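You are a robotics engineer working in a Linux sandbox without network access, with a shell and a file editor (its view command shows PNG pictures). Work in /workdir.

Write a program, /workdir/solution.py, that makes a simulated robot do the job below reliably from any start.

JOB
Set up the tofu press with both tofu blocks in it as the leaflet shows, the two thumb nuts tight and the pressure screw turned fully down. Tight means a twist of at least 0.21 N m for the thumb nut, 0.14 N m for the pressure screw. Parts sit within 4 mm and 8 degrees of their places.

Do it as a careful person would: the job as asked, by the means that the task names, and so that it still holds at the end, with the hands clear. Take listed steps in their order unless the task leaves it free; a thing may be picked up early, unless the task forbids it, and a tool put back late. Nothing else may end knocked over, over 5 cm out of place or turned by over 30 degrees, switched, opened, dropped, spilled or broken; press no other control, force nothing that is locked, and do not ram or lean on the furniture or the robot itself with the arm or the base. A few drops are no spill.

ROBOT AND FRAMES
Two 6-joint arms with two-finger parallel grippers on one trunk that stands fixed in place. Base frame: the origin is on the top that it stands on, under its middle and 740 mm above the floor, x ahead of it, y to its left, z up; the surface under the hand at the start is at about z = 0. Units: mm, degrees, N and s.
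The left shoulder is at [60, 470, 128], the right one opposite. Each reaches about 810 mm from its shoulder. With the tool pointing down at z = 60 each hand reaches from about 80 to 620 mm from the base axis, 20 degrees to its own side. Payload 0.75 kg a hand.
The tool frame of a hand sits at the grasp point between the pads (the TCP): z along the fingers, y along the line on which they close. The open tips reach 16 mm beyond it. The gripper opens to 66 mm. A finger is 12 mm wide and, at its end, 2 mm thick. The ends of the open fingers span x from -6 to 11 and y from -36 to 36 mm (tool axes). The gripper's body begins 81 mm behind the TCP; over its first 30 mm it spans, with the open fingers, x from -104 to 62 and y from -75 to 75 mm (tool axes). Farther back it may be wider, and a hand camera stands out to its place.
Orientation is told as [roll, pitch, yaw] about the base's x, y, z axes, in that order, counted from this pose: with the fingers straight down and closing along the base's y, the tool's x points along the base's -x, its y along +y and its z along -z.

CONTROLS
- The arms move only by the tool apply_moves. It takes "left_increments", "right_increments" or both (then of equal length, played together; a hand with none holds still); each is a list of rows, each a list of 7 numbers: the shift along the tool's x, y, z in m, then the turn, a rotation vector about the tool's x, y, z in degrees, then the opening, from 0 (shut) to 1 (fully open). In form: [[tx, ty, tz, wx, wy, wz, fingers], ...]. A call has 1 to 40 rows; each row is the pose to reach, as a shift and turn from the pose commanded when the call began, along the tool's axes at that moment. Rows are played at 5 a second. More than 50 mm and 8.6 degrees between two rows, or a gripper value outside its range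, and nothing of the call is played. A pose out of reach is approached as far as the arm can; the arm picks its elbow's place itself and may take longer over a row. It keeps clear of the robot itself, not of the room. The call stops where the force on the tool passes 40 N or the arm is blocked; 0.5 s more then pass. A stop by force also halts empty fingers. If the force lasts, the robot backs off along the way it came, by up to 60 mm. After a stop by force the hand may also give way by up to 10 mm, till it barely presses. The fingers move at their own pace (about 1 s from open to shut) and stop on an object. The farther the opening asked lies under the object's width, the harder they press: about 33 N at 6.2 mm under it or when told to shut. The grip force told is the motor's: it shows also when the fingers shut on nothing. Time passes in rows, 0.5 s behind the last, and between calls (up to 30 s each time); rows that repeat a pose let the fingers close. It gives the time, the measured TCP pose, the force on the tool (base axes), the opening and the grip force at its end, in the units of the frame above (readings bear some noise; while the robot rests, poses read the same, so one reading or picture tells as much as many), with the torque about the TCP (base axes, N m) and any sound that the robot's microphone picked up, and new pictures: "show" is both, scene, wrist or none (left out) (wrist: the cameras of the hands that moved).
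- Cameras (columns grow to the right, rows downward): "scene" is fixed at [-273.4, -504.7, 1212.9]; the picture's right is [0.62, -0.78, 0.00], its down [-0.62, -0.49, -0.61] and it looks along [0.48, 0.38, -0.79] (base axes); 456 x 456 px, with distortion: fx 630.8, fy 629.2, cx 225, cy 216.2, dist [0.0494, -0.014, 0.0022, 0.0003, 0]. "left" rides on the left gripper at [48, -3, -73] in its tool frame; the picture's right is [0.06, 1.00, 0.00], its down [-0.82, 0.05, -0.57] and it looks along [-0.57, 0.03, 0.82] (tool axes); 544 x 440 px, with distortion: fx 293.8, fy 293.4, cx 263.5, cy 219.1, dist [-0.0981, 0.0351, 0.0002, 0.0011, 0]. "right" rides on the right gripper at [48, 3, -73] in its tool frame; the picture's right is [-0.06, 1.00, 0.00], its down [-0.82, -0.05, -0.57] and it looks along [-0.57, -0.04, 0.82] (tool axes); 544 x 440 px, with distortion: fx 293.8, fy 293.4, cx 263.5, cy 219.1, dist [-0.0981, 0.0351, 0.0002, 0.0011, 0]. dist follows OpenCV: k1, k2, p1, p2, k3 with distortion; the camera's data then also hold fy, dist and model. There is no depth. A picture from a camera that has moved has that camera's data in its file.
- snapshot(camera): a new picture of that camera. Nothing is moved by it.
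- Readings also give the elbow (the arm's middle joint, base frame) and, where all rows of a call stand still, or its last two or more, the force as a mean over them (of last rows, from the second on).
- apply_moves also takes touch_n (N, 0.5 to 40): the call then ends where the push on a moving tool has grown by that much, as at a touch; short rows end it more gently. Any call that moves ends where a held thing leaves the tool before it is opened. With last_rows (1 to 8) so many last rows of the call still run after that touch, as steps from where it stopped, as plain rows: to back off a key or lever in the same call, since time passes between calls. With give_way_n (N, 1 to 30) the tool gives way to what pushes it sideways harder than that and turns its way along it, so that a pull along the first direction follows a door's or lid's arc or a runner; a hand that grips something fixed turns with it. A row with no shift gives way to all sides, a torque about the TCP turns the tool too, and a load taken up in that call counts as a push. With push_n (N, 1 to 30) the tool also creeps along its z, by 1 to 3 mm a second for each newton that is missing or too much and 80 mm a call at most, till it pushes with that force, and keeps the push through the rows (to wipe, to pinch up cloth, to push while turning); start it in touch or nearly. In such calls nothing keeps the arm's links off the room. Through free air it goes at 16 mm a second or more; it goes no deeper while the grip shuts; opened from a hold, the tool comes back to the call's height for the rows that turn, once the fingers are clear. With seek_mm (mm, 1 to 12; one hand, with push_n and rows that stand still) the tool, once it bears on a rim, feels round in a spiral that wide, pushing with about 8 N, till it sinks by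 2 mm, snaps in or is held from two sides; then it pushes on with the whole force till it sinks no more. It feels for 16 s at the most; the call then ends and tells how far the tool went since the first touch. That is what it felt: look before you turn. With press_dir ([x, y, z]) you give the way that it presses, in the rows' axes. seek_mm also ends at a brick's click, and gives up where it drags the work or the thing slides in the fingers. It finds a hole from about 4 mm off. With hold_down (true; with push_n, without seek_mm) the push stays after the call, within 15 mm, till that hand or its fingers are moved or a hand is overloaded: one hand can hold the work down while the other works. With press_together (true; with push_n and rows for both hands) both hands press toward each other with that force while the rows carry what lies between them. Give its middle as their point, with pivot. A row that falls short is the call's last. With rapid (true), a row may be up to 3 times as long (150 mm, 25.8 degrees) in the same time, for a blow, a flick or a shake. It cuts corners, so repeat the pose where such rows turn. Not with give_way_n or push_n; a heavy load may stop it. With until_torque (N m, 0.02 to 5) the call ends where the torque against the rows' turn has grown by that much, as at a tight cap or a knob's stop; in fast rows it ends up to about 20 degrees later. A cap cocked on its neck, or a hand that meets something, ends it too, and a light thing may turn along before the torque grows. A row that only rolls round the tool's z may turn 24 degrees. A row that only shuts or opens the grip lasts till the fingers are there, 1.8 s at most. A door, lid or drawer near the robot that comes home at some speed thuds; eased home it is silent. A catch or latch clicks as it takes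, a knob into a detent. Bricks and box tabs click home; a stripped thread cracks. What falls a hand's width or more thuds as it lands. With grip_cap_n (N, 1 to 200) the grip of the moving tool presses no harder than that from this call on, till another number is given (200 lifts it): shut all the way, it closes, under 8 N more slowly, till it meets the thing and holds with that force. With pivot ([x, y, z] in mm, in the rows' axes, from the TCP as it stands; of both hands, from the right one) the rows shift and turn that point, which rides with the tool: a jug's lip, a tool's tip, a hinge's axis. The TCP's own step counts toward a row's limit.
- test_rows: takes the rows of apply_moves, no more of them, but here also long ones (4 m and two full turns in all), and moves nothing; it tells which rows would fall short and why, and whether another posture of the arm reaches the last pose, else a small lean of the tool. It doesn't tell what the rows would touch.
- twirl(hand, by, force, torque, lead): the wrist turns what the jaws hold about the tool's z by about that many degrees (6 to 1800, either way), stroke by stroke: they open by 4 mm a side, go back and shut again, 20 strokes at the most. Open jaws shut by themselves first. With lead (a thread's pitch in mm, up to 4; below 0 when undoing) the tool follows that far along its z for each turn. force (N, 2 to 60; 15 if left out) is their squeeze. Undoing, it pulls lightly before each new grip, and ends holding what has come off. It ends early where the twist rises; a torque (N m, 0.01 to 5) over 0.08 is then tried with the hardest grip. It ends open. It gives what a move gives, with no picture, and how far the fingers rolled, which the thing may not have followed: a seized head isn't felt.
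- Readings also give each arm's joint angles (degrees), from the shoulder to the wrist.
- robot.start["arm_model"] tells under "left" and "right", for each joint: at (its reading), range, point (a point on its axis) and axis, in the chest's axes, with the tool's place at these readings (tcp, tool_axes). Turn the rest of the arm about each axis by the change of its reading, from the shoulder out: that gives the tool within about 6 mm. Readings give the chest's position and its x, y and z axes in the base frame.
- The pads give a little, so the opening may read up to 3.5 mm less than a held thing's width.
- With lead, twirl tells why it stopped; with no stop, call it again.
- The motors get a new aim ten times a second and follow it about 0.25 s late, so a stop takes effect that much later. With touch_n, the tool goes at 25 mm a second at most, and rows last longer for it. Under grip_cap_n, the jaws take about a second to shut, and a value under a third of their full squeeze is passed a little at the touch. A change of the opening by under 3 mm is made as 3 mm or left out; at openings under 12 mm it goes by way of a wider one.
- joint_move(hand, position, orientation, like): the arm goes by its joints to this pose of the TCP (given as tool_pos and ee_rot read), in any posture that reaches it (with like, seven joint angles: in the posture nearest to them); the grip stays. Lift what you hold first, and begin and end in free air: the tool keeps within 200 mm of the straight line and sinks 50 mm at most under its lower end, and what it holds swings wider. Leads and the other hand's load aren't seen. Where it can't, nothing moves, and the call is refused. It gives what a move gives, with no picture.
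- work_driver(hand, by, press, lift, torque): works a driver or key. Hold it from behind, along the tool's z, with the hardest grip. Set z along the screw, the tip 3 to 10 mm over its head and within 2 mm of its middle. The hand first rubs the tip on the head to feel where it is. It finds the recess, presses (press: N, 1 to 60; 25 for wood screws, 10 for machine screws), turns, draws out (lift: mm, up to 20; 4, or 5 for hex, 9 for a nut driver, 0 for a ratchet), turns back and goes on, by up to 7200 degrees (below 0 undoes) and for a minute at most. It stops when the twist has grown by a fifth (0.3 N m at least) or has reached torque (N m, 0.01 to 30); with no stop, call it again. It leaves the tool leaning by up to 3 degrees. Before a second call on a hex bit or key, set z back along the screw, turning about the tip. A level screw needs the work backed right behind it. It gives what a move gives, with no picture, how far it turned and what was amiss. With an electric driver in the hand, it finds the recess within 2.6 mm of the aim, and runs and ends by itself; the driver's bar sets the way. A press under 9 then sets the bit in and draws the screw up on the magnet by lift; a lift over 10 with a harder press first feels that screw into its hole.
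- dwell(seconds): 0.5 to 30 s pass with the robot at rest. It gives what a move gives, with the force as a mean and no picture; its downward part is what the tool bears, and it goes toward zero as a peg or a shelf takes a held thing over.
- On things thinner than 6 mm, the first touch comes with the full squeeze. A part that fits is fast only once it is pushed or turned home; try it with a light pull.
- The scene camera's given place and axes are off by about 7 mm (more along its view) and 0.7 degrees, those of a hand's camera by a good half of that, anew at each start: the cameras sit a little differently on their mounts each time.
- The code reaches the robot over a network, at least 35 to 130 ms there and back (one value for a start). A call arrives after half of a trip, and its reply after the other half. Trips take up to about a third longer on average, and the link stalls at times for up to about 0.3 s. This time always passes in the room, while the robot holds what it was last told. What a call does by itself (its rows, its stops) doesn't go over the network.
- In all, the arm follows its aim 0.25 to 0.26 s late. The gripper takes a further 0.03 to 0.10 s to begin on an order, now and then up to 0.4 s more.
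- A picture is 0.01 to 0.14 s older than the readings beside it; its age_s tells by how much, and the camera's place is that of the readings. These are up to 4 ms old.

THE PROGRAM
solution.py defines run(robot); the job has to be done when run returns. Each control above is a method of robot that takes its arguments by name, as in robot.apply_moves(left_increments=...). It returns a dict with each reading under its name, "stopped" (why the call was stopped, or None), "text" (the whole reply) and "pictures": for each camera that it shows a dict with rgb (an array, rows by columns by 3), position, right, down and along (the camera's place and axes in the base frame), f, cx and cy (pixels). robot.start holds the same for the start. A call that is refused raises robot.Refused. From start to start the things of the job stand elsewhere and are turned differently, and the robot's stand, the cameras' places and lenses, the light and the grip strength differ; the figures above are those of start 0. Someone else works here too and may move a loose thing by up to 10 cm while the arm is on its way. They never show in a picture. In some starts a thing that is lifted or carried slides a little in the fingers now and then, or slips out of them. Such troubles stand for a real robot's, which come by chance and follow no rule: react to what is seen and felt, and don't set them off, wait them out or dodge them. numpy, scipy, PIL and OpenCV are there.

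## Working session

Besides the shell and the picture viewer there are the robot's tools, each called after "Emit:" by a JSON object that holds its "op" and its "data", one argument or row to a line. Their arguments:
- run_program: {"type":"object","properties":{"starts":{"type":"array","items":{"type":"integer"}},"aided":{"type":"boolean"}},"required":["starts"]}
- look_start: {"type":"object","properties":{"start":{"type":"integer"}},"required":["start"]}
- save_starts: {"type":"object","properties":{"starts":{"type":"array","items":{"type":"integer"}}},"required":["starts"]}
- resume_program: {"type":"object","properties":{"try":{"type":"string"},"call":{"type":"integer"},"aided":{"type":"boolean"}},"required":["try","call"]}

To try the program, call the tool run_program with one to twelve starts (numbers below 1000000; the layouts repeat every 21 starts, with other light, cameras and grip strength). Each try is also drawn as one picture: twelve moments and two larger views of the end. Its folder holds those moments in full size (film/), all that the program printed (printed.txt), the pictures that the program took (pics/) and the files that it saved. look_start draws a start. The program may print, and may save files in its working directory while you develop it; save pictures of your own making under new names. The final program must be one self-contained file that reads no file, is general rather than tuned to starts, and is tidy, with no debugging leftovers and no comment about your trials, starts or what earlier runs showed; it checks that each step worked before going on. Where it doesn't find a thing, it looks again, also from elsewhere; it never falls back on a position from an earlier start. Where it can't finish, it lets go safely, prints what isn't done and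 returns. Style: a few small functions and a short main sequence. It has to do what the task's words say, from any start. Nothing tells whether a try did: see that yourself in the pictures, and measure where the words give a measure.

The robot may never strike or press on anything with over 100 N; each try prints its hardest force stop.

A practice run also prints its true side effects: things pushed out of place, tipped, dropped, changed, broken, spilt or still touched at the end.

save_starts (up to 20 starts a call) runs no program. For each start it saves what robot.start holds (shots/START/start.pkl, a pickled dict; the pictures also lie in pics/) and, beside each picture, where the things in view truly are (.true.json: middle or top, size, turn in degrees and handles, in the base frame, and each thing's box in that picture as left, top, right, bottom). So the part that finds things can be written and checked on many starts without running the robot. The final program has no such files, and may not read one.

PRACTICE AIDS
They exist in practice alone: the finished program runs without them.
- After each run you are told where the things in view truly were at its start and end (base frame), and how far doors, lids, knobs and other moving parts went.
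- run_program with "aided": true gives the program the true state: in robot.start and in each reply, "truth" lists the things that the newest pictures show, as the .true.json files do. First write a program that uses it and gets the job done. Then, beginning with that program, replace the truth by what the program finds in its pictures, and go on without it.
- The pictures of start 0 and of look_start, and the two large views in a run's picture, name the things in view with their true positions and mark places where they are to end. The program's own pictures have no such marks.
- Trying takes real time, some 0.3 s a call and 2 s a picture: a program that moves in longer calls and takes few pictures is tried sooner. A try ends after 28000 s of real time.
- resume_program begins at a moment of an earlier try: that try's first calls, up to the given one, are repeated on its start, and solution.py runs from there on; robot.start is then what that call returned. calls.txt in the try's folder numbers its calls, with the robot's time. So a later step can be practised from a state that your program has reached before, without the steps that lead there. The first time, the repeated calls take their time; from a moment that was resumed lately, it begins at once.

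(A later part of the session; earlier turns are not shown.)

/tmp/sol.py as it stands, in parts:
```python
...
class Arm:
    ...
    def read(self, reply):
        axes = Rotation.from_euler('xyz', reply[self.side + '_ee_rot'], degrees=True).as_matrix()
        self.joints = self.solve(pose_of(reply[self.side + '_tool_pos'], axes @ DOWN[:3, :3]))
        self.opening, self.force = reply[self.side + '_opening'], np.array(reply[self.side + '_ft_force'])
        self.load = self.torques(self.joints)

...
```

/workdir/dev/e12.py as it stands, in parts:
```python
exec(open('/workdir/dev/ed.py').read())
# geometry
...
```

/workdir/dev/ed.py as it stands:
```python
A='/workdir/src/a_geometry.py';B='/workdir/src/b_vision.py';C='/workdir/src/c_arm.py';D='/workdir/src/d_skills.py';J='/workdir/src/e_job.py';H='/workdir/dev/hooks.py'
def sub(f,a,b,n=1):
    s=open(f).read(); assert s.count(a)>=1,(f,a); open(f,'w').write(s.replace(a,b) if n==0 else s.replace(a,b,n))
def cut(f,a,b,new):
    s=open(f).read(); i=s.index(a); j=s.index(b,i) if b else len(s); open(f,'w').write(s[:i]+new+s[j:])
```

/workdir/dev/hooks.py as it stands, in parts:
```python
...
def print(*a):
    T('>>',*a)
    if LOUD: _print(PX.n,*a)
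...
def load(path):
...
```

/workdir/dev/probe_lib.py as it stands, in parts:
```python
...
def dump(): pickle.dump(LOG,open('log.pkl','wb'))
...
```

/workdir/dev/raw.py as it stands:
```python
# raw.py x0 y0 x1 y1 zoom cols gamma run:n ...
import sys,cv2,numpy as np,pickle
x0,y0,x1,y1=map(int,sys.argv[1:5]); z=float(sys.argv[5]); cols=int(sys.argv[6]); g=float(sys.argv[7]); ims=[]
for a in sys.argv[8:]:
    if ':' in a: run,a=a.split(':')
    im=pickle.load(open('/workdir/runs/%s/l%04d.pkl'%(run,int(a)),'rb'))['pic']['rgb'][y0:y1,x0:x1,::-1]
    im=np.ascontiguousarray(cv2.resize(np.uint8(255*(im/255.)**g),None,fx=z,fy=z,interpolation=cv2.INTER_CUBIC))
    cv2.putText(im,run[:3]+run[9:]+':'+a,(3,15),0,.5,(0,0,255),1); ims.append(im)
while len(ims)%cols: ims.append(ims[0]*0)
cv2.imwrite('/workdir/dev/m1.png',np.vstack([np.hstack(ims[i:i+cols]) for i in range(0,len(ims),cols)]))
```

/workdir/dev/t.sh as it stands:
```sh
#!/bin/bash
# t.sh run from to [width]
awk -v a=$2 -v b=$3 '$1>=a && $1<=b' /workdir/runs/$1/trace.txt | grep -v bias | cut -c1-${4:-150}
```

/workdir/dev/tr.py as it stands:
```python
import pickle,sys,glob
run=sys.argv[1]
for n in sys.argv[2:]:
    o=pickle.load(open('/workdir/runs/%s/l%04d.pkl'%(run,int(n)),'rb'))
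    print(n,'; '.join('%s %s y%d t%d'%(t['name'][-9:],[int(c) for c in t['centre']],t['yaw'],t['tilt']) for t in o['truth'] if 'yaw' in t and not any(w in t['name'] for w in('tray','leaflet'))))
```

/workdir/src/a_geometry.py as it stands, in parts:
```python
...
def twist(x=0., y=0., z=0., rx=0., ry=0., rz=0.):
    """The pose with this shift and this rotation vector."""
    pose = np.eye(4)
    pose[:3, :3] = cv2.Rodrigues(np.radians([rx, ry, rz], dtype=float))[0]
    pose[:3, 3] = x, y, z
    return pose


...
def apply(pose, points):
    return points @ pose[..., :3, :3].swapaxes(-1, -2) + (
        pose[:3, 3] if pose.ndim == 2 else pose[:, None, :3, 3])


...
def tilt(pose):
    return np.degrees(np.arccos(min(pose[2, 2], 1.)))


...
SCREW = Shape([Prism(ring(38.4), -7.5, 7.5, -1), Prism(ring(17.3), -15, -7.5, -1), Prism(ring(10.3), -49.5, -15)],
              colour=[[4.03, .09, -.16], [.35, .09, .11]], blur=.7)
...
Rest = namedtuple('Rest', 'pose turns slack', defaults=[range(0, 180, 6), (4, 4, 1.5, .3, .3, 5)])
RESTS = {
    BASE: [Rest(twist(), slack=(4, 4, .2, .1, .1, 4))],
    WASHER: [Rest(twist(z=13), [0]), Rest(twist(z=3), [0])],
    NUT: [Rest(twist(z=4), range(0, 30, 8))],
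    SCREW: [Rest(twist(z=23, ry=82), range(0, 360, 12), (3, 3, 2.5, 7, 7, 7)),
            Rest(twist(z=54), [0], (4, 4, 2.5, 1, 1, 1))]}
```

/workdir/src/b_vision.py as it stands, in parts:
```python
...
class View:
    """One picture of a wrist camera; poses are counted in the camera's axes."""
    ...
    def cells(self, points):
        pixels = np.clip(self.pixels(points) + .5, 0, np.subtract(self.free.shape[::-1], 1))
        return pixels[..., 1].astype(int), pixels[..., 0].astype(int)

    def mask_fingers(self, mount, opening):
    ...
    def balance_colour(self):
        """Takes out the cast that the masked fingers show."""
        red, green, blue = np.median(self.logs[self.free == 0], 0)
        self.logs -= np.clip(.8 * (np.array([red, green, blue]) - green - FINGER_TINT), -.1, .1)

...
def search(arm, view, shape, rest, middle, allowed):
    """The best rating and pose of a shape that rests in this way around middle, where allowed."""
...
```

```bash
cd /workdir && dev/t.sh 045_start42 336 360 150; echo ....; dev/t.sh 045_start42 792 812 150; echo ....; dev/t.sh 045_start30 520 540 150
```

```text
336 apply r [ 434.1 -181.7   51.5] F [ 1.2 -0.3  2.4] M 0.08 op 41.9 0.1 
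337    obs washer True r0.79 s0.98/50 shift [-0.2 -0.1  0.6  0.  -0.1 -0.1] at [ 431.7 -176.8   11.4]
337    obs washer True r0.82 s0.96/51 shift [-0.   0.   0.1 -0.1 -0.   0.1] at [ 432.  -236.9   11.7]
337    obs thumb nut True r0.81 s0.92/41 shift [-0.  -0.  -0.1  0.   0.1  0.6] at [ 385.5 -215.3    2.5]
337    obs thumb nut True r0.84 s0.91/60 shift [-0.   0.   0.1  0.   0.   1.3] at [ 497.6 -166.5    2.6]
338 apply r [ 434.1 -181.6   45.4] F [-1.4 -1.3  1.6] M 0.03 op 36.0 0.1 
339 apply r [ 436.4 -180.6   42.3] F [1.  0.3 1.5] M 0.01 op 36.0 0.1 
340 apply r [ 434.8 -181.3   38.7] F [0.6 0.3 2.2] M -0.06 op 36.0 0.0 
341 apply r [ 435.2 -181.3   34. ] F [-0.4 -0.2  2.2] M -0.06 op 36.0 0.0 
342 apply r [ 435.4 -180.9   29.6] F [0.3 0.5 1.5] M -0.05 op 36.0 0.2 
343 apply r [ 435.1 -181.5   26.9] F [1.3 0.5 2.2] M 0.07 op 36.0 0.0 
343    glide True [ 0.1  0.2 -0.1] [-0.2  0.1 -0.1]
344 apply r [ 435.1 -181.7   26.7] F [0.3 0.6 5.8] M -0.01 op 22.9 33.0 {'grip_cap_n': 200}
345 apply r [ 435.1 -181.7   26.7] F [0.1 0.9 5.5] M 0.0 op 22.9 33.5 
346 apply r [ 435.5 -182.    64. ] F [ 0.4  0.8 -3.3] M -0.12 op 22.9 33.1 
347    obs washer True r0.63 s0.82/38 r0.71 s0.84/38 shift [-0.2  0.   0.2  0.  -0.4 -0. ] at [ 431.6 -177.1   48.9]
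348 test every row is in reach
349 apply r [334.8 -15.4 197. ] F [-5.1 -7.3 -3.3] M -0.04 op 22.3 33.0 
350    obs base True r0.72 s0.91/158 shift [ 0.2  0.3 -0.   0.   0.   0. ] at [239.2  -9.7  -0.1]
350    obs cross bar True r0.73 s0.78/167 r0.73 s0.78/167 shift [-0.5  0.1  0.3  0.  -0.   0. ] at [239.5  -9.2 113.7]
350    obs washer False r0.44 r0.57 s0.57/38 r0.46 r0.60 s0.64/38 shift [-0.  0.  0. -0.  0.  0.] at [331.8 -13.8 184.6]
350 >> first washer: the washer is not seen in the fingers
351 apply l [265.6 422.5 259.7] F [ 0.1  0.1 -0.1] M -0.04 op 66.0 0.0 
352 apply r [326.3 -27.9 239.7] F [-2.5 -3.6  0. ] M 0.0 op 22.3 33.2 
353    obs washer True r0.41 r0.65 s0.67/38 r0.44 r0.67 s0.92/39 shift [-0.9 -0.2  0.7 -5.9  7.4  0.3] at [323.7 -27.8 227.5]
354 test every row is in reach
355 apply r [334.4 -12.8 189.5] F [5.8 9.3 2.6] M -0.07 op 22.3 33.4 
356    obs base True r0.74 s0.89/164 r0.70 s0.90/164 shift [ 0.1 -0.1 -0.  -0.  -0.   0.1] at [239.4  -9.8  -0.1]
356    obs cross bar True r0.70 s0.83/199 r0.70 s0.85/197 shift [ 0.  -0.  -0.1 -0.   0.  -0. ] at [239.8  -9.4 113.7]
356    obs washer True r0.45 r0.75 s0.91/39 shift [-0.  -0.   0.  -0.7 -0.   0. ] at [331.  -10.8 178.6]
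357 apply r [333.6 -13.4 176.4] F [2.  3.5 0.1] M -0.07 op 22.3 33.3 
358 apply r [334.3 -12.4 168.8] F [ 7.1 12.6  2.8] M -0.04 op 22.3 32.9 
359 apply r [335.6 -13.3 165.4] F [ 6.7 11.2  2.7] M -0.06 op 22.3 32.6 
360 apply r [335.5 -13.7 160.7] F [ 7.9 10.9  3. ] M -0.03 op 22.3 32.6 
....
792 apply r [154.6 -11.  147. ] F [-1.6 -5.   1.8] M 0.21 op 28.8 32.6 
793 apply r [154.7 -11.  146.9] F [-0.9  1.2  6.8] M 0.14 op 28.5 33.3 
794 apply r [154.8 -11.  146.9] F [-0.3  0.8  7.6] M 0.12 op 28.5 32.9 
795 apply r [154.9 -11.1 146.8] F [-0.6 -2.7  1.1] M 0.09 op 28.2 33.6 
796 apply r [155.2 -11.2 146.8] F [-0.4  0.7  5.6] M 0.04 op 27.9 33.3 
796 >> strain 0.16
797 apply r [155.2 -12.3 144.5] F [-1.1 -4.7  0. ] M 0.02 op 48.0 0.1 
798 apply r [156.6 -12.9 167.7] F [ 1.1  2.7 -1.9] M -0.01 op 48.0 0.1 
799 apply r [156.8 -12.  168.2] F [ 0.4  2.8 -1. ] M -0.08 op 48.0 0.0 
800    obs base True r0.71 s0.96/75 shift [-0.   0.1 -0.  -0.  -0.   0.1] at [242.3 -24.3  -0.3]
800    obs cross bar True r0.61 s0.97/33 shift [-0. -0.  0.  0.  0. -0.] at [242.9 -23.4 113.3]
800    obs thumb nut True r0.77 s0.87/60 r0.78 s0.89/60 shift [-0.1 -0.4 -0.   0.1  0.  -0.1] at [151.8  -9.4 133. ]
801 apply r [154.2 -13.4 159.4] F [-0.5 -0.9 -0.2] M 0.07 op 48.0 0.1 
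802 apply r [154.8  -9.  158.3] F [0.2 2.8 2.2] M -0.08 op 48.0 0.1 
803 apply r [154.2 -11.5 154.8] F [0.8 1.9 1.6] M 0.01 op 48.0 0.0 
804 apply r [154.4 -11.6 152. ] F [-0.1  0.7  1.8] M -0.07 op 48.0 0.1 
805 apply r [154.5 -10.9 145.1] F [0.  1.4 2.8] M -0.03 op 48.0 0.1 
805    glide True [-0.1 -0.2  3.1] [-0.4  0.3 -0. ]
806 apply r [154.8 -10.4 143.2] F [ 0.2 -2.4  0.7] M 0.68 op 35.3 32.5 {'grip_cap_n': 200}
807 apply r [154.8 -10.4 143.2] F [-0.2 -1.3  0.2] M 0.66 op 35.3 33.1 
807 >> second nut: the fingers shut to 35 mm on the thumb nut
808 apply l [265.6 422.5 259.7] F [-0.6  0.3  0.7] M -0.01 op 66.0 0.0 
809 apply r [154.3 -11.4 142.9] F [-0.2 -0.8  1.2] M 0.08 op 47.1 0.1 
810 apply r [155.3 -10.  195.5] F [-1.3 -5.4 -1.9] M 0.06 op 47.1 0.1 
811 test every row is in reach
812 apply r [156.7  -9.4 169.4] F [-0.2  0.3  2.4] M 0.04 op 47.1 0.1 
....
520 apply r [332.9 -49.1 167.8] F [4.5 8.  2.4] M 0.04 op 48.1 0.0 
521 apply r [334.7 -49.7 161.3] F [5.9 9.1 2.6] M 0.06 op 48.1 0.1 
522 apply r [333.9 -48.9 160.2] F [3.8 7.2 3.1] M -0.08 op 48.1 0.0 
523 apply r [333.9 -49.  156. ] F [3.3 6.7 2.3] M -0.09 op 48.1 0.1 
524 apply r [334.  -49.  149.3] F [3.7 6.4 1.9] M 0.05 op 48.1 0.1 
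525 apply r [333.9 -49.4 144.8] F [2.8 2.9 2.1] M 0.07 op 48.1 0.1 
525    glide True [-0.1  0.3  3.3] [0.1 0.2 0.1]
526 apply r [333.8 -49.4 144.6] F [2.6 4.3 2.8] M 0.03 op 27.3 14.1 {'grip_cap_n': 16}
527 apply r [333.8 -49.4 144.6] F [2.7 4.7 3.4] M 0.01 op 27.3 13.5 
527 >> regrip [-0.3  0.1  0.4]
528 apply r [333.9 -47.8 144.1] F [-0.5  0.5  1.6] M -0.26 op 27.3 13.8 {'until_torque': 0.12} stopped in row 10 (right hand): the torque grew by the 
529 apply r [333.9 -47.8 144.1] F [-1.  -2.1 -0.8] M -0.05 op 48.4 0.0 
530 apply r [334.8 -46.7 175.4] F [-2.5 -2.8 -3.5] M -0.03 op 48.4 0.0 
531 apply r [335.2 -46.1 175.7] F [ 1.5  3.4 -0.6] M -0.07 op 48.4 0.1 
532    obs base True r0.82 s0.82/195 r0.83 s0.81/194 shift [-0.4  0.6  0.   0.  -0.  -0.7] at [239.8 -24.5  -0.6]
532    obs cross bar True r0.69 s0.79/128 r0.69 s0.78/129 shift [ 0.   0.1  0.  -0.   0.  -0.1] at [240.6 -24.5 113.2]
532    obs thumb nut True r0.78 s0.85/58 r0.78 s0.84/60 shift [-0.3  0.4 -0.3 -0.1 -0.  -1.6] at [331.2 -37.7 133.2]
533 apply r [332.4 -48.5 178.5] F [4.6 5.2 0.6] M 0.05 op 48.4 0.0 
534 apply r [332.6 -48.2 171.8] F [ -5.5 -10.   -3.2] M 0.06 op 48.4 0.1 
535 apply r [332.8 -46.  168. ] F [4.4 7.  2.9] M -0.09 op 48.4 0.1 
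535    glide False [ -0.5  -1.1 -20.3] [-0.6  0.4  0.2]
535 >> first nut: the fingers could not get round the thumb nut
536 apply l [258.4 425.7 261.2] F [ 0.   0.7 -0.2] M 0.02 op 66.1 0.0 
537 apply r [332.7 -46.1 167.8] F [3.4 4.9 1.2] M -0.07 op 60.3 0.0 
538 apply r [332.4 -46.5 213. ] F [ -6.9 -10.2  -5. ] M 0.01 op 60.3 0.0 
539 test every row is in reach
540 apply r [335.1 -46.3 168.8] F [ 6.  10.8  2.7] M 0.04 op 60.3 0.0 
```

```bash
cd /workdir && ls shots | tr '\n' ' '; python3 - <<'E'
import json,glob,os
for s in sorted(int(x) for x in os.listdir('shots') if x.isdigit()):
    t={}
    for f in glob.glob(f'shots/{s}/pics/*.true.json'):
        d=json.load(open(f))
        d=d if isinstance(d,list) else d.get('things',d)
        for o in d:
            t[o['name']]=o
    if s==0: print([o for k,o in t.items() if 'screw' in k or 'leaf' in k])
    def g(k):
        o=[o for n,o in t.items() if k in n]
        return [ (x.get('middle') or x.get('top')) for x in o]
    print(s,s%21,'screw',g('pressure'),'hold',g('holder'),'leaf',g('leaf'),'tray',g('tray'))
E
```

```text
0 1 10 11 12 13 14 15 16 17 18 19 2 22 27 3 31 32 34 4 43 48 5 53 6 7 8 9 [{'name': 'pressure screw', 'centre': [513.0, -337.0, 24.0], 'size': [40.0, 40.0, 57.0], 'yaw': 29.0, 'tilt': 90, 'foot_top_z': [4.0, 44.0]}, {'name': 'tofu press leaflet', 'centre': [641.0, -15.0, 133.0], 'size': [420.0, 193.0, 265.0], 'yaw': -91.0, 'tilt': 0, 'foot_top_z': [0.0, 265.0], 'box': [-17, 240, 258, 451]}]
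0 0 screw [None] hold [] leaf [None] tray [None, None]
1 1 screw [None] hold [] leaf [None] tray [None, None]
2 2 screw [None] hold [] leaf [None] tray [None, None]
3 3 screw [None] hold [] leaf [None] tray [None, None]
4 4 screw [None] hold [] leaf [None] tray [None, None]
5 5 screw [None] hold [] leaf [None] tray [None, None]
6 6 screw [None] hold [] leaf [None] tray [None, None]
7 7 screw [None] hold [] leaf [None] tray [None, None]
8 8 screw [None] hold [] leaf [None] tray [None, None]
9 9 screw [None] hold [] leaf [None] tray [None, None]
10 10 screw [None] hold [] leaf [None] tray [None, None]
11 11 screw [None] hold [] leaf [None] tray [None, None]
12 12 screw [None] hold [] leaf [None] tray [None, None]
13 13 screw [None] hold [] leaf [None] tray [None, None]
14 14 screw [None] hold [] leaf [None] tray [None, None]
15 15 screw [None] hold [] leaf [None] tray [None, None]
16 16 screw [None] hold [] leaf [None] tray [None, None]
17 17 screw [None] hold [] leaf [None] tray [None, None]
18 18 screw [None] hold [] leaf [None] tray [None, None]
19 19 screw [None] hold [] leaf [None] tray [None, None]
22 1 screw [None] hold [] leaf [None] tray [None, None]
27 6 screw [None] hold [] leaf [None] tray [None, None]
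31 10 screw [None] hold [] leaf [None] tray [None, None]
32 11 screw [None] hold [] leaf [None] tray [None, None]
34 13 screw [] hold [] leaf [None] tray [None, None]
43 1 screw [None] hold [] leaf [None] tray [None, None]
48 6 screw [None] hold [] leaf [None] tray [None, None]
53 11 screw [None] hold [] leaf [None] tray [None, None]
```

```bash
cd /workdir && python3 - <<'E'
import json,glob,os
for s in sorted(int(x) for x in os.listdir('shots') if x.isdigit()):
    t={}
    for f in glob.glob(f'shots/{s}/pics/*.true.json'):
        d=json.load(open(f))
        d=d if isinstance(d,list) else d.get('things',d)
        for o in d:
            t[o['name']+str(o.get('centre'))]=o
    def g(k,*f):
        o=[o for n,o in t.items() if k in n]
        return ' '.join(str([int(v) for v in x.get('centre')])+' y%d t%d'%(x['yaw'],x['tilt'])+(str(x['size']) if f else '') for x in o)
    print(s,s%21,'screw',g('pressure'),'| leaf',g('leaf'),'| tray',g('tray',*([1] if s==0 else [])))
print(sorted(set(o['name'] for o in t.values())))
E
```

```text
0 0 screw [513, -337, 24] y29 t90 | leaf [641, -15, 133] y-91 t0 | tray [358, 317, 6] y-90 t0[240.0, 310.0, 12.0] [366, -250, 15] y-90 t0[240.0, 310.0, 30.0]
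1 1 screw [386, -313, 24] y-99 t90 | leaf [643, 184, 133] y-88 t0 | tray [359, -200, 15] y-89 t0 [358, 383, 6] y-94 t0
2 2 screw [472, -305, 24] y-136 t90 | leaf [650, 92, 133] y-90 t0 | tray [361, -244, 15] y-93 t0 [343, 303, 6] y-82 t0
3 3 screw [517, -275, 20] y-176 t90 | leaf [648, -24, 133] y-90 t0 | tray [366, 300, 6] y-90 t0 [360, -292, 15] y-93 t0
4 4 screw [437, -357, 24] y73 t90 | leaf [587, 45, 133] y-90 t0 | tray [316, -300, 15] y-90 t0 [316, 300, 6] y-90 t0
5 5 screw [264, -133, 24] y29 t90 | leaf [649, 54, 133] y-89 t0 | tray [359, -245, 15] y-94 t0 [366, 350, 6] y-90 t0
6 6 screw [563, -227, 14] y137 t70 | leaf [636, 62, 133] y-90 t0 | tray [361, -250, 15] y-88 t0 [366, 350, 6] y-90 t0
7 7 screw [379, -248, 24] y-3 t90 | leaf [633, 134, 133] y-93 t0 | tray [341, 278, 6] y-94 t0 [359, -312, 15] y-91 t0
8 8 screw [262, -381, 24] y-106 t90 | leaf [644, -20, 133] y-90 t0 | tray [341, 289, 6] y-87 t0 [351, -299, 15] y-96 t0
9 9 screw [268, -249, 18] y-70 t70 | leaf [642, -2, 133] y-91 t0 | tray [364, -331, 15] y-88 t0 [340, 261, 6] y-89 t0
10 10 screw [425, -422, 30] y109 t91 | leaf [640, 23, 133] y-88 t0 | tray [348, 285, 6] y-91 t0 [359, -300, 15] y-93 t0
11 11 screw [404, -358, 33] y-124 t0 | leaf [643, -32, 133] y-89 t0 | tray [355, 292, 6] y-94 t0 [366, -300, 15] y-90 t0
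12 12 screw [483, -95, 24] y172 t90 | leaf [641, 139, 133] y-90 t0 | tray [362, -214, 15] y-89 t0 [356, 391, 6] y-89 t0
13 13 screw [113, -168, 20] y159 t90 | leaf [586, 0, 133] y-90 t0 | tray [295, 273, 6] y-91 t0 [316, -300, 15] y-90 t0
14 14 screw [271, -232, 18] y-49 t71 | leaf [640, -7, 133] y-91 t0 | tray [358, -298, 15] y-87 t0 [357, 299, 6] y-92 t0
15 15 screw [166, -201, 24] y143 t90 | leaf [586, 0, 133] y-90 t0 | tray [316, -300, 15] y-90 t0 [316, 300, 6] y-90 t0
16 16 screw [457, -379, 24] y-96 t90 | leaf [642, 64, 133] y-89 t0 | tray [358, 320, 6] y-91 t0 [366, -250, 15] y-90 t0
17 17 screw [495, -349, 24] y-20 t90 | leaf [636, 0, 133] y-90 t0 | tray [364, -294, 15] y-92 t0 [348, 295, 6] y-88 t0
18 18 screw [473, -316, 24] y-122 t90 | leaf [642, 17, 133] y-89 t0 | tray [342, 304, 6] y-90 t0 [361, -304, 15] y-92 t0
19 19 screw [283, -367, 24] y89 t90 | leaf [644, 30, 133] y-88 t0 | tray [368, -300, 15] y-90 t0 [344, 289, 6] y-91 t0
22 1 screw [386, -313, 24] y-99 t90 | leaf [643, 184, 133] y-88 t0 | tray [359, -200, 15] y-89 t0 [358, 383, 6] y-94 t0
27 6 screw [563, -227, 14] y137 t70 | leaf [636, 62, 133] y-90 t0 | tray [361, -250, 15] y-88 t0 [366, 350, 6] y-90 t0
31 10 screw [424, -422, 30] y109 t91 | leaf [640, 23, 133] y-88 t0 | tray [348, 285, 6] y-91 t0 [359, -300, 15] y-93 t0
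32 11 screw [404, -358, 33] y-124 t0 | leaf [643, -32, 133] y-89 t0 | tray [366, -300, 15] y-90 t0 [355, 292, 6] y-94 t0
34 13 screw  | leaf [586, 0, 133] y-90 t0 | tray [316, -300, 15] y-90 t0 [295, 273, 6] y-91 t0
43 1 screw [386, -313, 24] y-99 t90 | leaf [643, 184, 133] y-88 t0 | tray [358, 383, 6] y-94 t0 [359, -200, 15] y-89 t0
48 6 screw [563, -227, 14] y137 t70 | leaf [636, 63, 133] y-90 t0 | tray [361, -250, 15] y-87 t0 [366, 350, 6] y-90 t0
53 11 screw [404, -358, 33] y-124 t0 | leaf [643, -32, 133] y-89 t0 | tray [355, 292, 6] y-94 t0 [366, -300, 15] y-90 t0
['beige prep tray', 'blue prep tray', 'cross bar', 'drip pan', 'nylon washer', 'pressing plate', 'pressure screw', 'thumb nut', 'tofu block', 'tofu mold', 'tofu press base', 'tofu press leaflet']
```

```bash
cd /workdir && cat dev/prof.py | head -60; cat dev/o6.py | head -40; nproc; dev/t.sh 045_start46 640 700 150 | grep -v "^[0-9]* appl.*op 20\|obs" | tail -40
```

```text
import sys,pickle,cProfile,pstats,time
src=''.join(open('/workdir/src/'+f).read() for f in sorted(__import__('os').listdir('/workdir/src')) if f.endswith('.py'))
exec(compile(src,'/tmp/sol.py','exec')); open('/tmp/sol.py','w').write(src)
class R: start=pickle.load(open('/workdir/shots/0/start.pkl','rb'))
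def load(path):
    st=pickle.load(open(path,'rb')); b=Bench(R); B=b.left.belief; B.mean,B.spread=st['mean'],st['spread']
    for x,d in zip((b.left,b.right),st['arms']): vars(x).update(d)
    for p,d in zip(B.parts,st['parts']):
        vars(p).update(d)
        if isinstance(p.lost_at,list): p.lost_at=None
        if isinstance(p.carrier,str): p.carrier=getattr(b,p.carrier); p.carrier.held=p
        elif p.carrier: p.carrier=B.parts[p.carrier-1]
    return b
def snap(run,n):
    o=pickle.load(open('/workdir/runs/%s/l%04d.pkl'%(run,n),'rb')); R.snapshot=staticmethod(lambda camera:{'pictures':{camera:o['pic']}}); return o
if __name__=='__main__':
    t=time.process_time(); b=load('/workdir/runs/039_start3/ck10.pkl'); print('init',time.process_time()-t)
    snap('039_start3',406); P=cProfile.Profile(time.process_time); P.enable()
    t=time.process_time(); print(see(b.right,b.base,b.bar,b.washers[1])); print('see',time.process_time()-t)
    P.disable(); pstats.Stats(P).sort_stats('cumtime').print_stats(16)
    b=load('/workdir/runs/039_start3/ck6.pkl'); snap('039_start3',267); v=b.right.look()
    P=cProfile.Profile(time.process_time); P.enable()
    for p in b.stock[b.right]:
        t=time.process_time(); spot(b.right,v,p,(350,-270),.72); print(p.name,p.known,round(time.process_time()-t,1))
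    P.disable(); pstats.Stats(P).sort_stats('cumtime').print_stats(14)
exec(open('/workdir/dev/prof.py').read().split("if __name__")[0])
import glob
np.set_printoptions(precision=1,suppress=True,linewidth=200)
res={0:[],1:[]}
for f in sorted(glob.glob('/workdir/runs/045_start*/l*.pkl')):
    if int(f[-8:-4])<680: continue
    o=pickle.load(open(f,'rb')); P=[p for nm,p,h in o['parts'] if 'pressure' in nm and h]
    t=[t for t in o['truth'] if 'pressure screw' in t['name']]
    if not P or not t or t[0]['tilt']>60: continue
    v=View(o['pic']); v.mask_fingers(o['mount'],o['opening']); v.balance_colour(); P=P[0]; out=[]
    J=np.zeros((6,6)); piv=o['tcp']@twist(z=TIP-4)
    for k in range(6): J[:,k]=between(P,piv@twist(*.01*np.eye(6)[k])@inv(piv)@P)/.01
    S=J*(2*np.array(HELD))**2@J.T+.01*np.eye(6)
    for m,sh in enumerate((SCREW,SCREW_CLOSE)):
        ts=[]
        for d in ((0,0,0,0,0,0),(2,0,-3,0,5,0),(-3,0,2,0,-5,0)):
            E=inv(o['cam'])@piv@twist(*d)@inv(piv)@P
            r,pose=v.polish(sh,E,2*S); s=sh.seen_from(pose); shown=v.free[v.cells(apply(pose,s.points))]>0
            pose,I,g,share=v.fit([x[shown] for x in s[:3]],sh.blur,pose,E,S); ts.append(tilt(o['cam']@pose))
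        out+= [np.array(ts),'r%.2f s%.2f'%(r,share)]
        if t[0]['tilt']>10: res[m]+=[x-t[0]['tilt'] for x in ts]
    print(f[14:-4],t[0]['tilt'],'%.1f'%tilt(P),*out)
for m in res: print(np.mean(res[m]),np.std(res[m]))
2
659 test right hand would fall short: row 3, 4, 5 (row 3: joint 6 at its end (1 is at the shoulder); short by 50.0 mm and 112.0 degrees; another postu
660 test right hand would fall short: row 3, 4, 5 (row 3: joint 6 at its end (1 is at the shoulder); short by 46.0 mm and 106.0 degrees; another postu
661 test every row is in reach
662 apply r [ 451.3 -363.3   92.7] F [0.3 0.1 1.7] M -0.05 op 65.7 0.0 
664 apply r [ 441.5 -354.8   57.9] F [ 0.9 -0.5  2.2] M -0.02 op 29.7 0.0 
666 apply r [ 441.3 -352.8   52.9] F [1.2 0.7 2.5] M 0.09 op 23.8 0.0 
667 apply r [ 442.5 -352.6   47.9] F [ 0.4 -0.4  1.6] M 0.05 op 23.8 0.1 
668 apply r [ 441.3 -350.6   43.6] F [0.6 0.2 2.3] M -0.05 op 23.8 0.1 
669 apply r [ 443.3 -351.    38.6] F [1.  0.4 2.2] M 0.04 op 23.8 0.1 
670 apply r [ 441.5 -349.7   33.7] F [ 0.7 -0.7  2.1] M -0.03 op 23.8 0.1 
670    glide True [1.  0.4 0.2] [-0.4 -0.4  0. ]
671 apply r [ 440.3 -349.    31.5] F [ 0.4  0.3 -0.4] M 0.0 op 9.9 32.1 {'grip_cap_n': 200}
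672 apply r [ 440.2 -349.    31.5] F [-0.7  0.9  1.1] M -0.07 op 9.9 32.0 
673 apply r [ 440.2 -348.    73. ] F [-0.1  0.4 -4.4] M 0.05 op 9.9 31.9 
675 test every row is in reach
676 apply r [ 215.2 -298.2   54.2] F [ 0.5 -0.2  1.9] M 0.02 op 9.9 32.0 
677 apply r [ 213.  -300.7   48.2] F [0.8 0.1 1. ] M 0.01 op 9.9 32.0 
678 apply r [ 214.8 -298.7   43.9] F [-0.2  0.2  1.7] M -0.02 op 9.9 31.9 
679 apply r [ 214.3 -299.3   39.8] F [0.9 1.  2.3] M 0.0 op 9.9 31.5 
680 apply r [ 213.1 -300.9   35.2] F [0.1 0.5 1.2] M -0.05 op 9.9 32.5 
681 apply r [ 214.1 -299.7   31.8] F [0.2 0.2 0.2] M -0.01 op 9.9 32.0 
682 apply r [ 214.1 -299.1   28.1] F [1.7 0.7 0.7] M 0.03 op 9.9 32.5 
683 apply r [ 213.9 -299.5   24.3] F [0.2 0.2 2.3] M -0.08 op 9.9 31.8 
683    glide True [ 0.1 -0.2  0.3] [ 0.1 -0.1  0.3]
688    search SCREW 0.74 [ 115.6 -389.6   23. ]
688    search SCREW 0.62 [ 189.6 -328.9   53.3]
690    search SCREW 0.5 [  67.8 -433.1   23.9]
690    search SCREW 0.53 [ 175.7 -346.8   54.3]
692    search SCREW 0.58 [557.8 -34.9  23.2]
692    search SCREW 0.53 [ 529.9 -123.2   53.9]
694    search SCREW 0.63 [ 655.9 -121.8   22.6]
694    search SCREW 0.47 [ 630.9 -145.7   53. ]
695 apply r [ 583.2 -141.9  173.5] F [-2.1  0.   2. ] M -0.05 op 19.8 0.1  stopped in row 14 (right hand): the force on the tool passed its limit at 4
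695 >> pressure screw: the right arm was stopped: stopped in row 14 (right hand): the force on the tool passed its limit at 40 N (the readings are fro
696 apply l [251.1 425.7 262.8] F [-0.7  0.4 -0.5] M 0.02 op 66.0 0.1 
697 apply r [ 578.9 -137.9  174.2] F [-2.2 -0.2  0.1] M -0.06 op 31.7 0.1 
698 apply r [ 584.5 -142.9  232.3] F [-7.6 -4.1 -2.8] M -0.04 op 32.0 0.1 
699 apply r [ 164.3 -352.8  263.7] F [3.6 0.5 2.6] M 0.03 op 32.0 0.0 
700    search SCREW 0.74 [ 115.8 -389.7   23.1]
700    search SCREW 0.61 [ 191.5 -328.2   53.4]
```

```bash
cd /workdir && python3 dev/raw.py 0 0 544 440 1 3 0.8 045_start46:688 045_start46:690 045_start46:694 045_start46:700 045_start90:636 045_start90:638; dev/t.sh 045_start90 620 640 120 | grep -v obs; python3 dev/tr.py 045_start46 688 | tr ';' '\n' | grep screw
```

```text
620 apply r [157.  -14.9 160.3] F [0.8 1.6 2.6] M 0.07 op 48.3 0.0 
621 apply r [156.8 -15.  155.5] F [ 1.1 -0.5  2. ] M 0.01 op 48.3 0.0 
622 apply r [156.  -15.4 151.8] F [0.6 1.3 1.9] M -0.01 op 48.3 0.1 
623 apply r [157.1 -14.7 150.1] F [-0.1  0.8  2.7] M 0.07 op 48.3 0.0 
623    glide True [-0.5 -0.3 -1.1] [-0.1  0.   0. ]
624 apply r [157.2 -15.3 149.1] F [ 0.7 -1.   2.9] M 0.04 op 26.9 33.4 {'grip_cap_n': 200}
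625 apply r [157.2 -15.3 149.1] F [ 0.  -0.8  4. ] M 0.0 op 26.9 33.1 
625 >> regrip [-0.1 -0.6 -0.7]
626 apply r [157.1 -15.2 149.1] F [0.7 1.8 6.5] M 0.35 op 26.9 32.4 
627 apply r [157.  -15.1 149.1] F [1.  1.7 6.2] M 0.39 op 26.9 32.8 
628 apply r [157.  -15.  149.1] F [ 0.4 -1.8  1.5] M 0.43 op 26.9 32.8 
628 >> strain 0.34
629 apply r [156.4 -14.9 148.1] F [-0.9 -3.3  0.2] M -0.01 op 48.0 0.0 
630 apply r [156.7 -14.5 187.2] F [ 0.1  0.  -3.4] M 0.07 op 48.0 0.0 
631 apply r [156.9 -14.6 188.2] F [ 0.8  2.8 -2.1] M 0.04 op 65.9 0.0 
632 >> off thumb nut [ 0.2 -0.7 -0.3 -0.  -0.   1.4]
632 >> == step 11 pressure screw
633 apply r [ 311.3 -296.   261.3] F [-1.1 -0.1 -3.7] M 0.08 op 65.9 0.1 
634    search SCREW 0.69 [ 569.2 -212.1   22.2]
634    search SCREW 0.5 [ 539.6 -224.8   52.6]
635 apply r [ 538.  -232.2  112.6] F [2.  1.2 2. ] M -0.02 op 65.9 0.0 
636    search SCREW 0.6 [ 573.5 -209.8   22.7]
636    search SCREW 0.37 [ 557.4 -221.7   52. ]
637 apply r [ 411.7 -276.2  259.1] F [5.8 3.1 2.5] M 0.08 op 65.9 0.0 
638    search SCREW 0.63 [697.4 -96.8  22.5]
638    search SCREW 0.48 [ 700. -111.   53.]
639 >> pressure screw: the right arm refused to move: row 13 steps farther than a row can; nothing moved
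640 apply l [267.4 427.2 261.8] F [ 0.2 -0.7  0.1] M 0.05 op 65.6 0.1 
 ure screw [208, -307, 18] y43 t70
```

View /workdir/dev/m1.png

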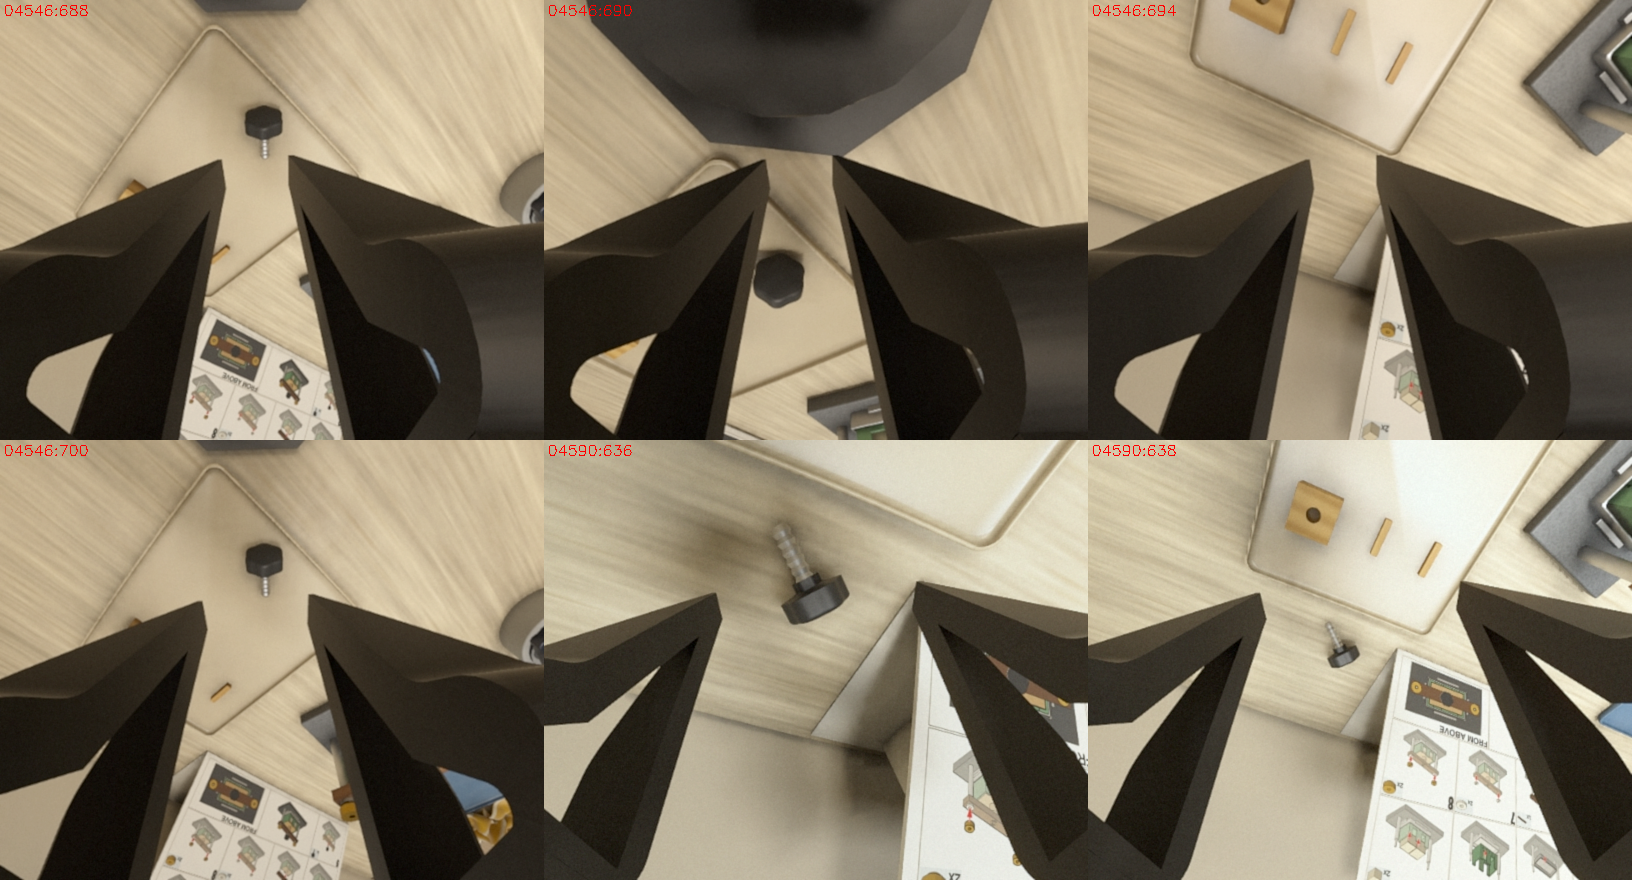

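```bash
cd /workdir && python3 - <<'E'
import cv2,numpy as np,glob
ims=[cv2.imread(glob.glob(f'shots/{s}/pics/*scene.png')[0]) for s in (1,4,6,11,12,13,3,17)]
cv2.imwrite('dev/m1.png',np.vstack([np.hstack(ims[:4]),np.hstack(ims[4:])]))
E
```

```text
(no output)
```

View /workdir/dev/m1.png

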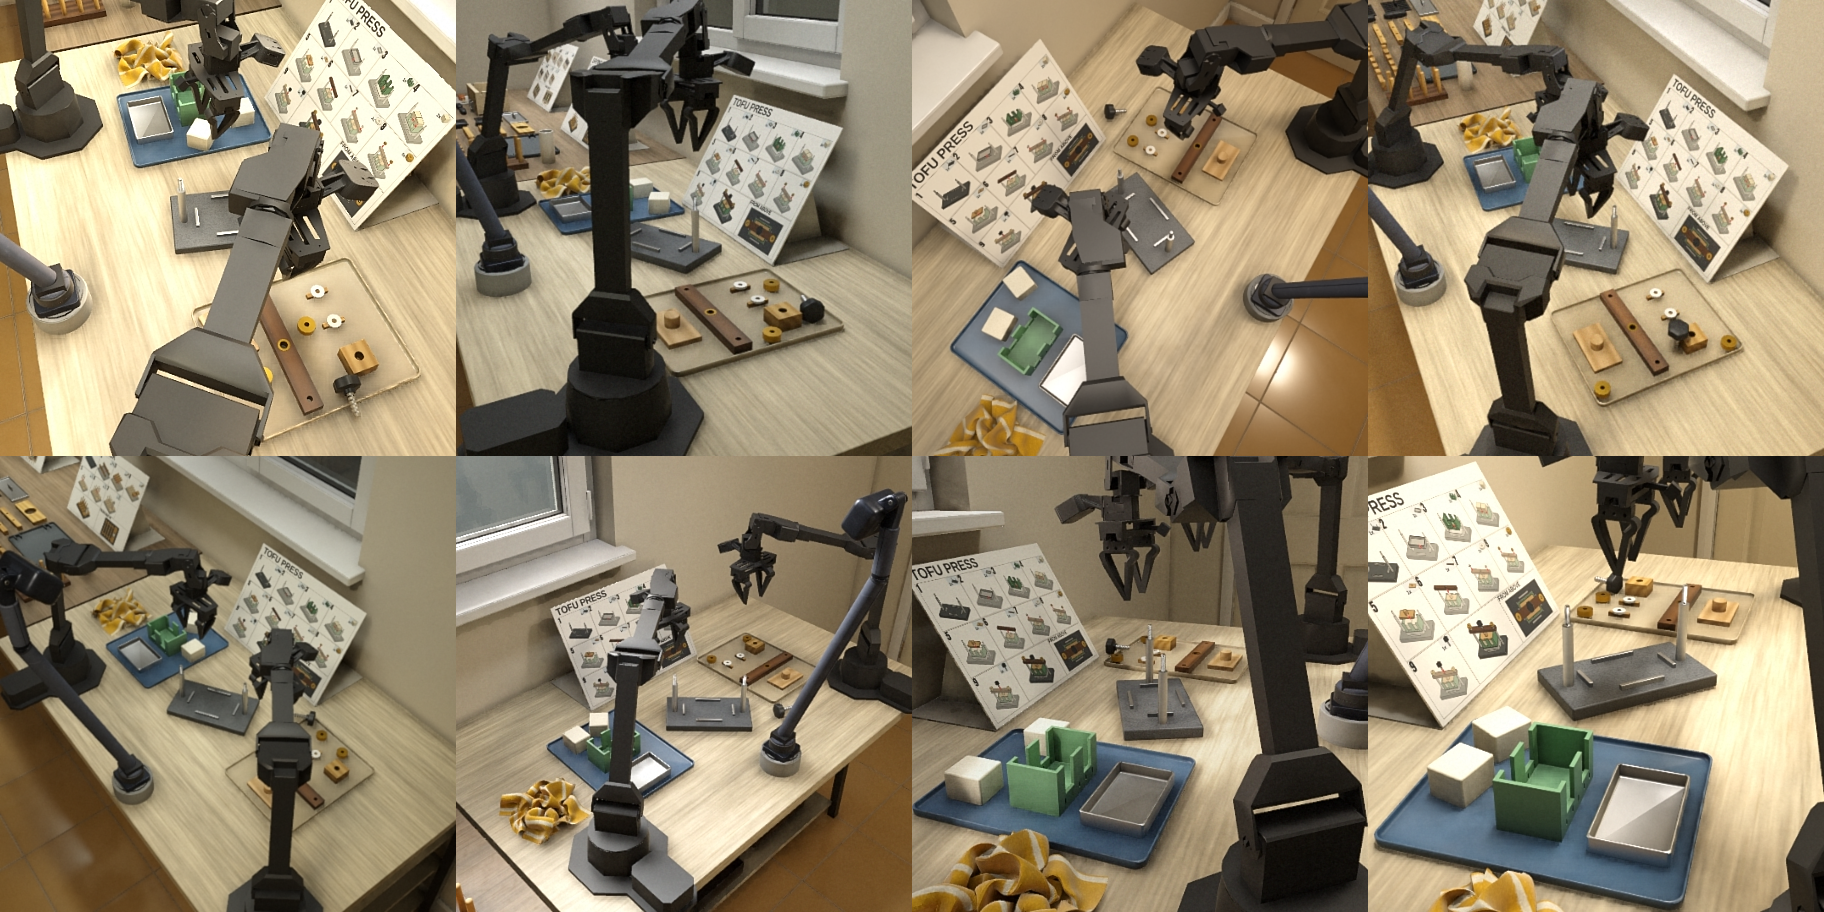

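```bash
cd /workdir && cat > dev/set1.py <<'E'
exec(open('/workdir/dev/prof.py').read().split("if __name__")[0])
import glob
rows=[]
for f in sorted(glob.glob('/workdir/runs/04[0-5]_start*/l*.pkl')+glob.glob('/workdir/runs/039_start*/l*.pkl')):
    o=pickle.load(open(f,'rb'))
    if o['side']!='right': continue
    t=[t for t in o['truth'] if 'pressure screw' in t['name']]
    if o['tcp'][2,3]<100: continue
    if any(h for _,_,h in o['parts']): continue
    v=View(o['pic']); v.mask_fingers(o['mount'],o['opening'])
    vis=0
    if t:
        c=np.array(t[0]['centre'])
        if c[2]>45: continue
        pts=c+np.array(list(product((-22,22),(-22,22),(0,))))
        P=apply(inv(o['cam']),pts); vis=(v.free[v.cells(P)]*(P[:,2]>0)).mean()
    rows.append((f,vis,o['tcp'][:3,3],t[0] if t else None))
pickle.dump(rows,open('dev/set1.pkl','wb'))
print(len(rows),sum(r[1]==1 for r in rows),sum(r[1]==0 for r in rows))
import collections
print(collections.Counter((r[0].split('/')[3].split('start')[1],r[3]['tilt']) for r in rows if r[1]==1))
E
time python3 dev/set1.py
```

```text
639 132 435
Counter({('26', 90): 33, ('13', 90): 21, ('90', 70): 16, ('34', 90): 13, ('94', 84): 9, ('46', 70): 7, ('4', 90): 5, ('14', 71): 4, ('42', 90): 4, ('70', 90): 3, ('3', 90): 2, ('2', 90): 2, ('8', 90): 2, ('30', 70): 2, ('46', 90): 2, ('94', 71): 2, ('1', 90): 1, ('10', 91): 1, ('7', 90): 1, ('34', 70): 1, ('94', 91): 1})
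real	0m15.320s
user	0m7.029s
sys	0m1.978s
```

```bash
cd /workdir && cp -r src dev/src_v3 && python3 - <<'E'
exec(open('dev/ed.py').read())
sub(A,"""    SCREW: [Rest(twist(z=23, ry=82), range(0, 360, 12), (3, 3, 2.5, 7, 7, 7)),
            Rest(twist(z=54), [0], (4, 4, 2.5, 1, 1, 1))]}""",
"""    SCREW: [Rest(twist(z=22, ry=lean), range(0, 360, 12), (4, 4, 3.5, 7, 7, 7)) for lean in (90, 71)]
    + [Rest(twist(z=54), [0], (4, 4, 2.5, 1, 1, 1))]}""")
E
cat > dev/ev1.py <<'E'
import sys
exec(open('/workdir/dev/prof.py').read().split("if __name__")[0])
np.set_printoptions(precision=0,suppress=True,linewidth=200)
rows=pickle.load(open('/workdir/dev/set1.pkl','rb'))
seen={}; sel=[]
for r in rows:
    st=r[0].split('/')[3].split('start')[1]
    key=(st,r[1]==1,tuple(np.round(r[2]/120)), r[3] and r[3]['tilt']//10)
    if (r[1]==1 or r[1]==0 and r[2][2]>200) and key not in seen: seen[key]=1; sel.append(r)
sel=[r for r in sel if r[1]==1]+[r for r in sel if r[1]==0][::2]
k=int(sys.argv[1])
class Ar: pass
for f,vis,tcp,t in sel[k::2]:
    o=pickle.load(open(f,'rb')); v=View(o['pic']); v.mask_fingers(o['mount'],o['opening']); v.balance_colour()
    a=Ar(); a.camera=lambda: o['cam']; cam=o['cam']
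    d=cam[:3,:3]@np.array([0,-.3,1]); mid=(cam[:3,3]-d*cam[2,3]/d[2])[:2]
    def allowed(g): return (norm(g,axis=1)>70)&(norm(g-[60,-470],axis=1)>115)&(norm(g-[60,-470],axis=1)<680)
    t0=time.process_time()
    res=[search(a,v,SCREW,rest,mid,allowed) for rest in RESTS[SCREW]]
    b=max(res,key=lambda x:x[0]); c=apply(b[1],np.array([0,0,-21.]))
    err=norm((c-t['centre'])[:2]) if t else 999
    print('%s vis%d h%3.0f'%(f[14:-4].replace('_start',':').replace('/l',':'),vis,tcp[2]),'TRUE ' if err<20 else 'false',' '.join('%.2f'%r[0] for r in res),c,'err%.0f'%err,'tilt%.0f/%s'%(tilt(b[1]),t and t['tilt']),'%.0fs'%(time.process_time()-t0),flush=True)
E
(OMP_NUM_THREADS=1 timeout 550 python3 dev/ev1.py 0 > dev/e0.txt & OMP_NUM_THREADS=1 timeout 550 python3 dev/ev1.py 1 > dev/e1.txt; wait); cat dev/e0.txt dev/e1.txt | sort -k2,2r -k4,4 | cut -c1-100
```

```text
039:3:0267 vis1 h263 TRUE  0.74 0.72 0.68 [ 518. -273.   22.] err2 tilt90/90 48s
043:10:0272 vis1 h260 TRUE  0.69 0.67 0.51 [ 426. -422.   20.] err1 tilt87/91 59s
043:13:0225 vis1 h264 TRUE  0.64 0.58 0.47 [ 117. -169.   20.] err4 tilt89/90 55s
043:13:0406 vis1 h179 TRUE  0.77 0.76 0.53 [ 124. -163.   27.] err12 tilt87/90 49s
043:13:0417 vis1 h182 TRUE  0.78 0.76 0.53 [ 118. -167.   23.] err5 tilt89/90 51s
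043:13:0543 vis1 h179 TRUE  0.80 0.76 0.55 [ 117. -166.   20.] err4 tilt85/90 48s
043:13:0554 vis1 h183 TRUE  0.79 0.75 0.57 [ 116. -168.   20.] err3 tilt86/90 49s
043:13:0762 vis1 h262 TRUE  0.70 0.63 0.53 [ 117. -168.   22.] err4 tilt93/90 52s
043:1:0231 vis1 h262 TRUE  0.67 0.72 0.47 [ 389. -316.   16.] err4 tilt81/90 47s
043:2:0732 vis1 h257 TRUE  0.73 0.69 0.57 [ 472. -307.   19.] err1 tilt90/90 48s
043:2:0736 vis1 h257 TRUE  0.72 0.70 0.60 [ 474. -307.   20.] err1 tilt85/90 48s
043:4:0223 vis1 h260 TRUE  0.83 0.64 0.51 [ 440. -360.   21.] err4 tilt89/90 48s
043:4:0227 vis1 h262 TRUE  0.76 0.63 0.50 [ 439. -360.   23.] err4 tilt90/90 49s
043:7:0231 vis1 h262 TRUE  0.73 0.65 0.53 [ 377. -244.   19.] err5 tilt85/90 53s
043:8:0713 vis1 h230 TRUE  0.78 0.68 0.54 [ 264. -384.   21.] err2 tilt87/90 49s
045:14:0225 vis1 h216 TRUE  0.63 0.65 0.49 [ 273. -228.   13.] err4 tilt66/71 45s
045:14:0227 vis1 h261 TRUE  0.72 0.83 0.55 [ 275. -232.   18.] err4 tilt72/71 53s
045:14:0391 vis1 h260 TRUE  0.68 0.80 0.55 [ 272. -232.   16.] err3 tilt73/71 52s
045:26:0219 vis1 h262 TRUE  0.79 0.61 0.52 [ 267. -132.   22.] err3 tilt94/90 51s
043:8:0701 vis1 h197 false 0.67 0.70 0.43 [ 585. -256.   20.] err345 tilt71/90 50s
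```

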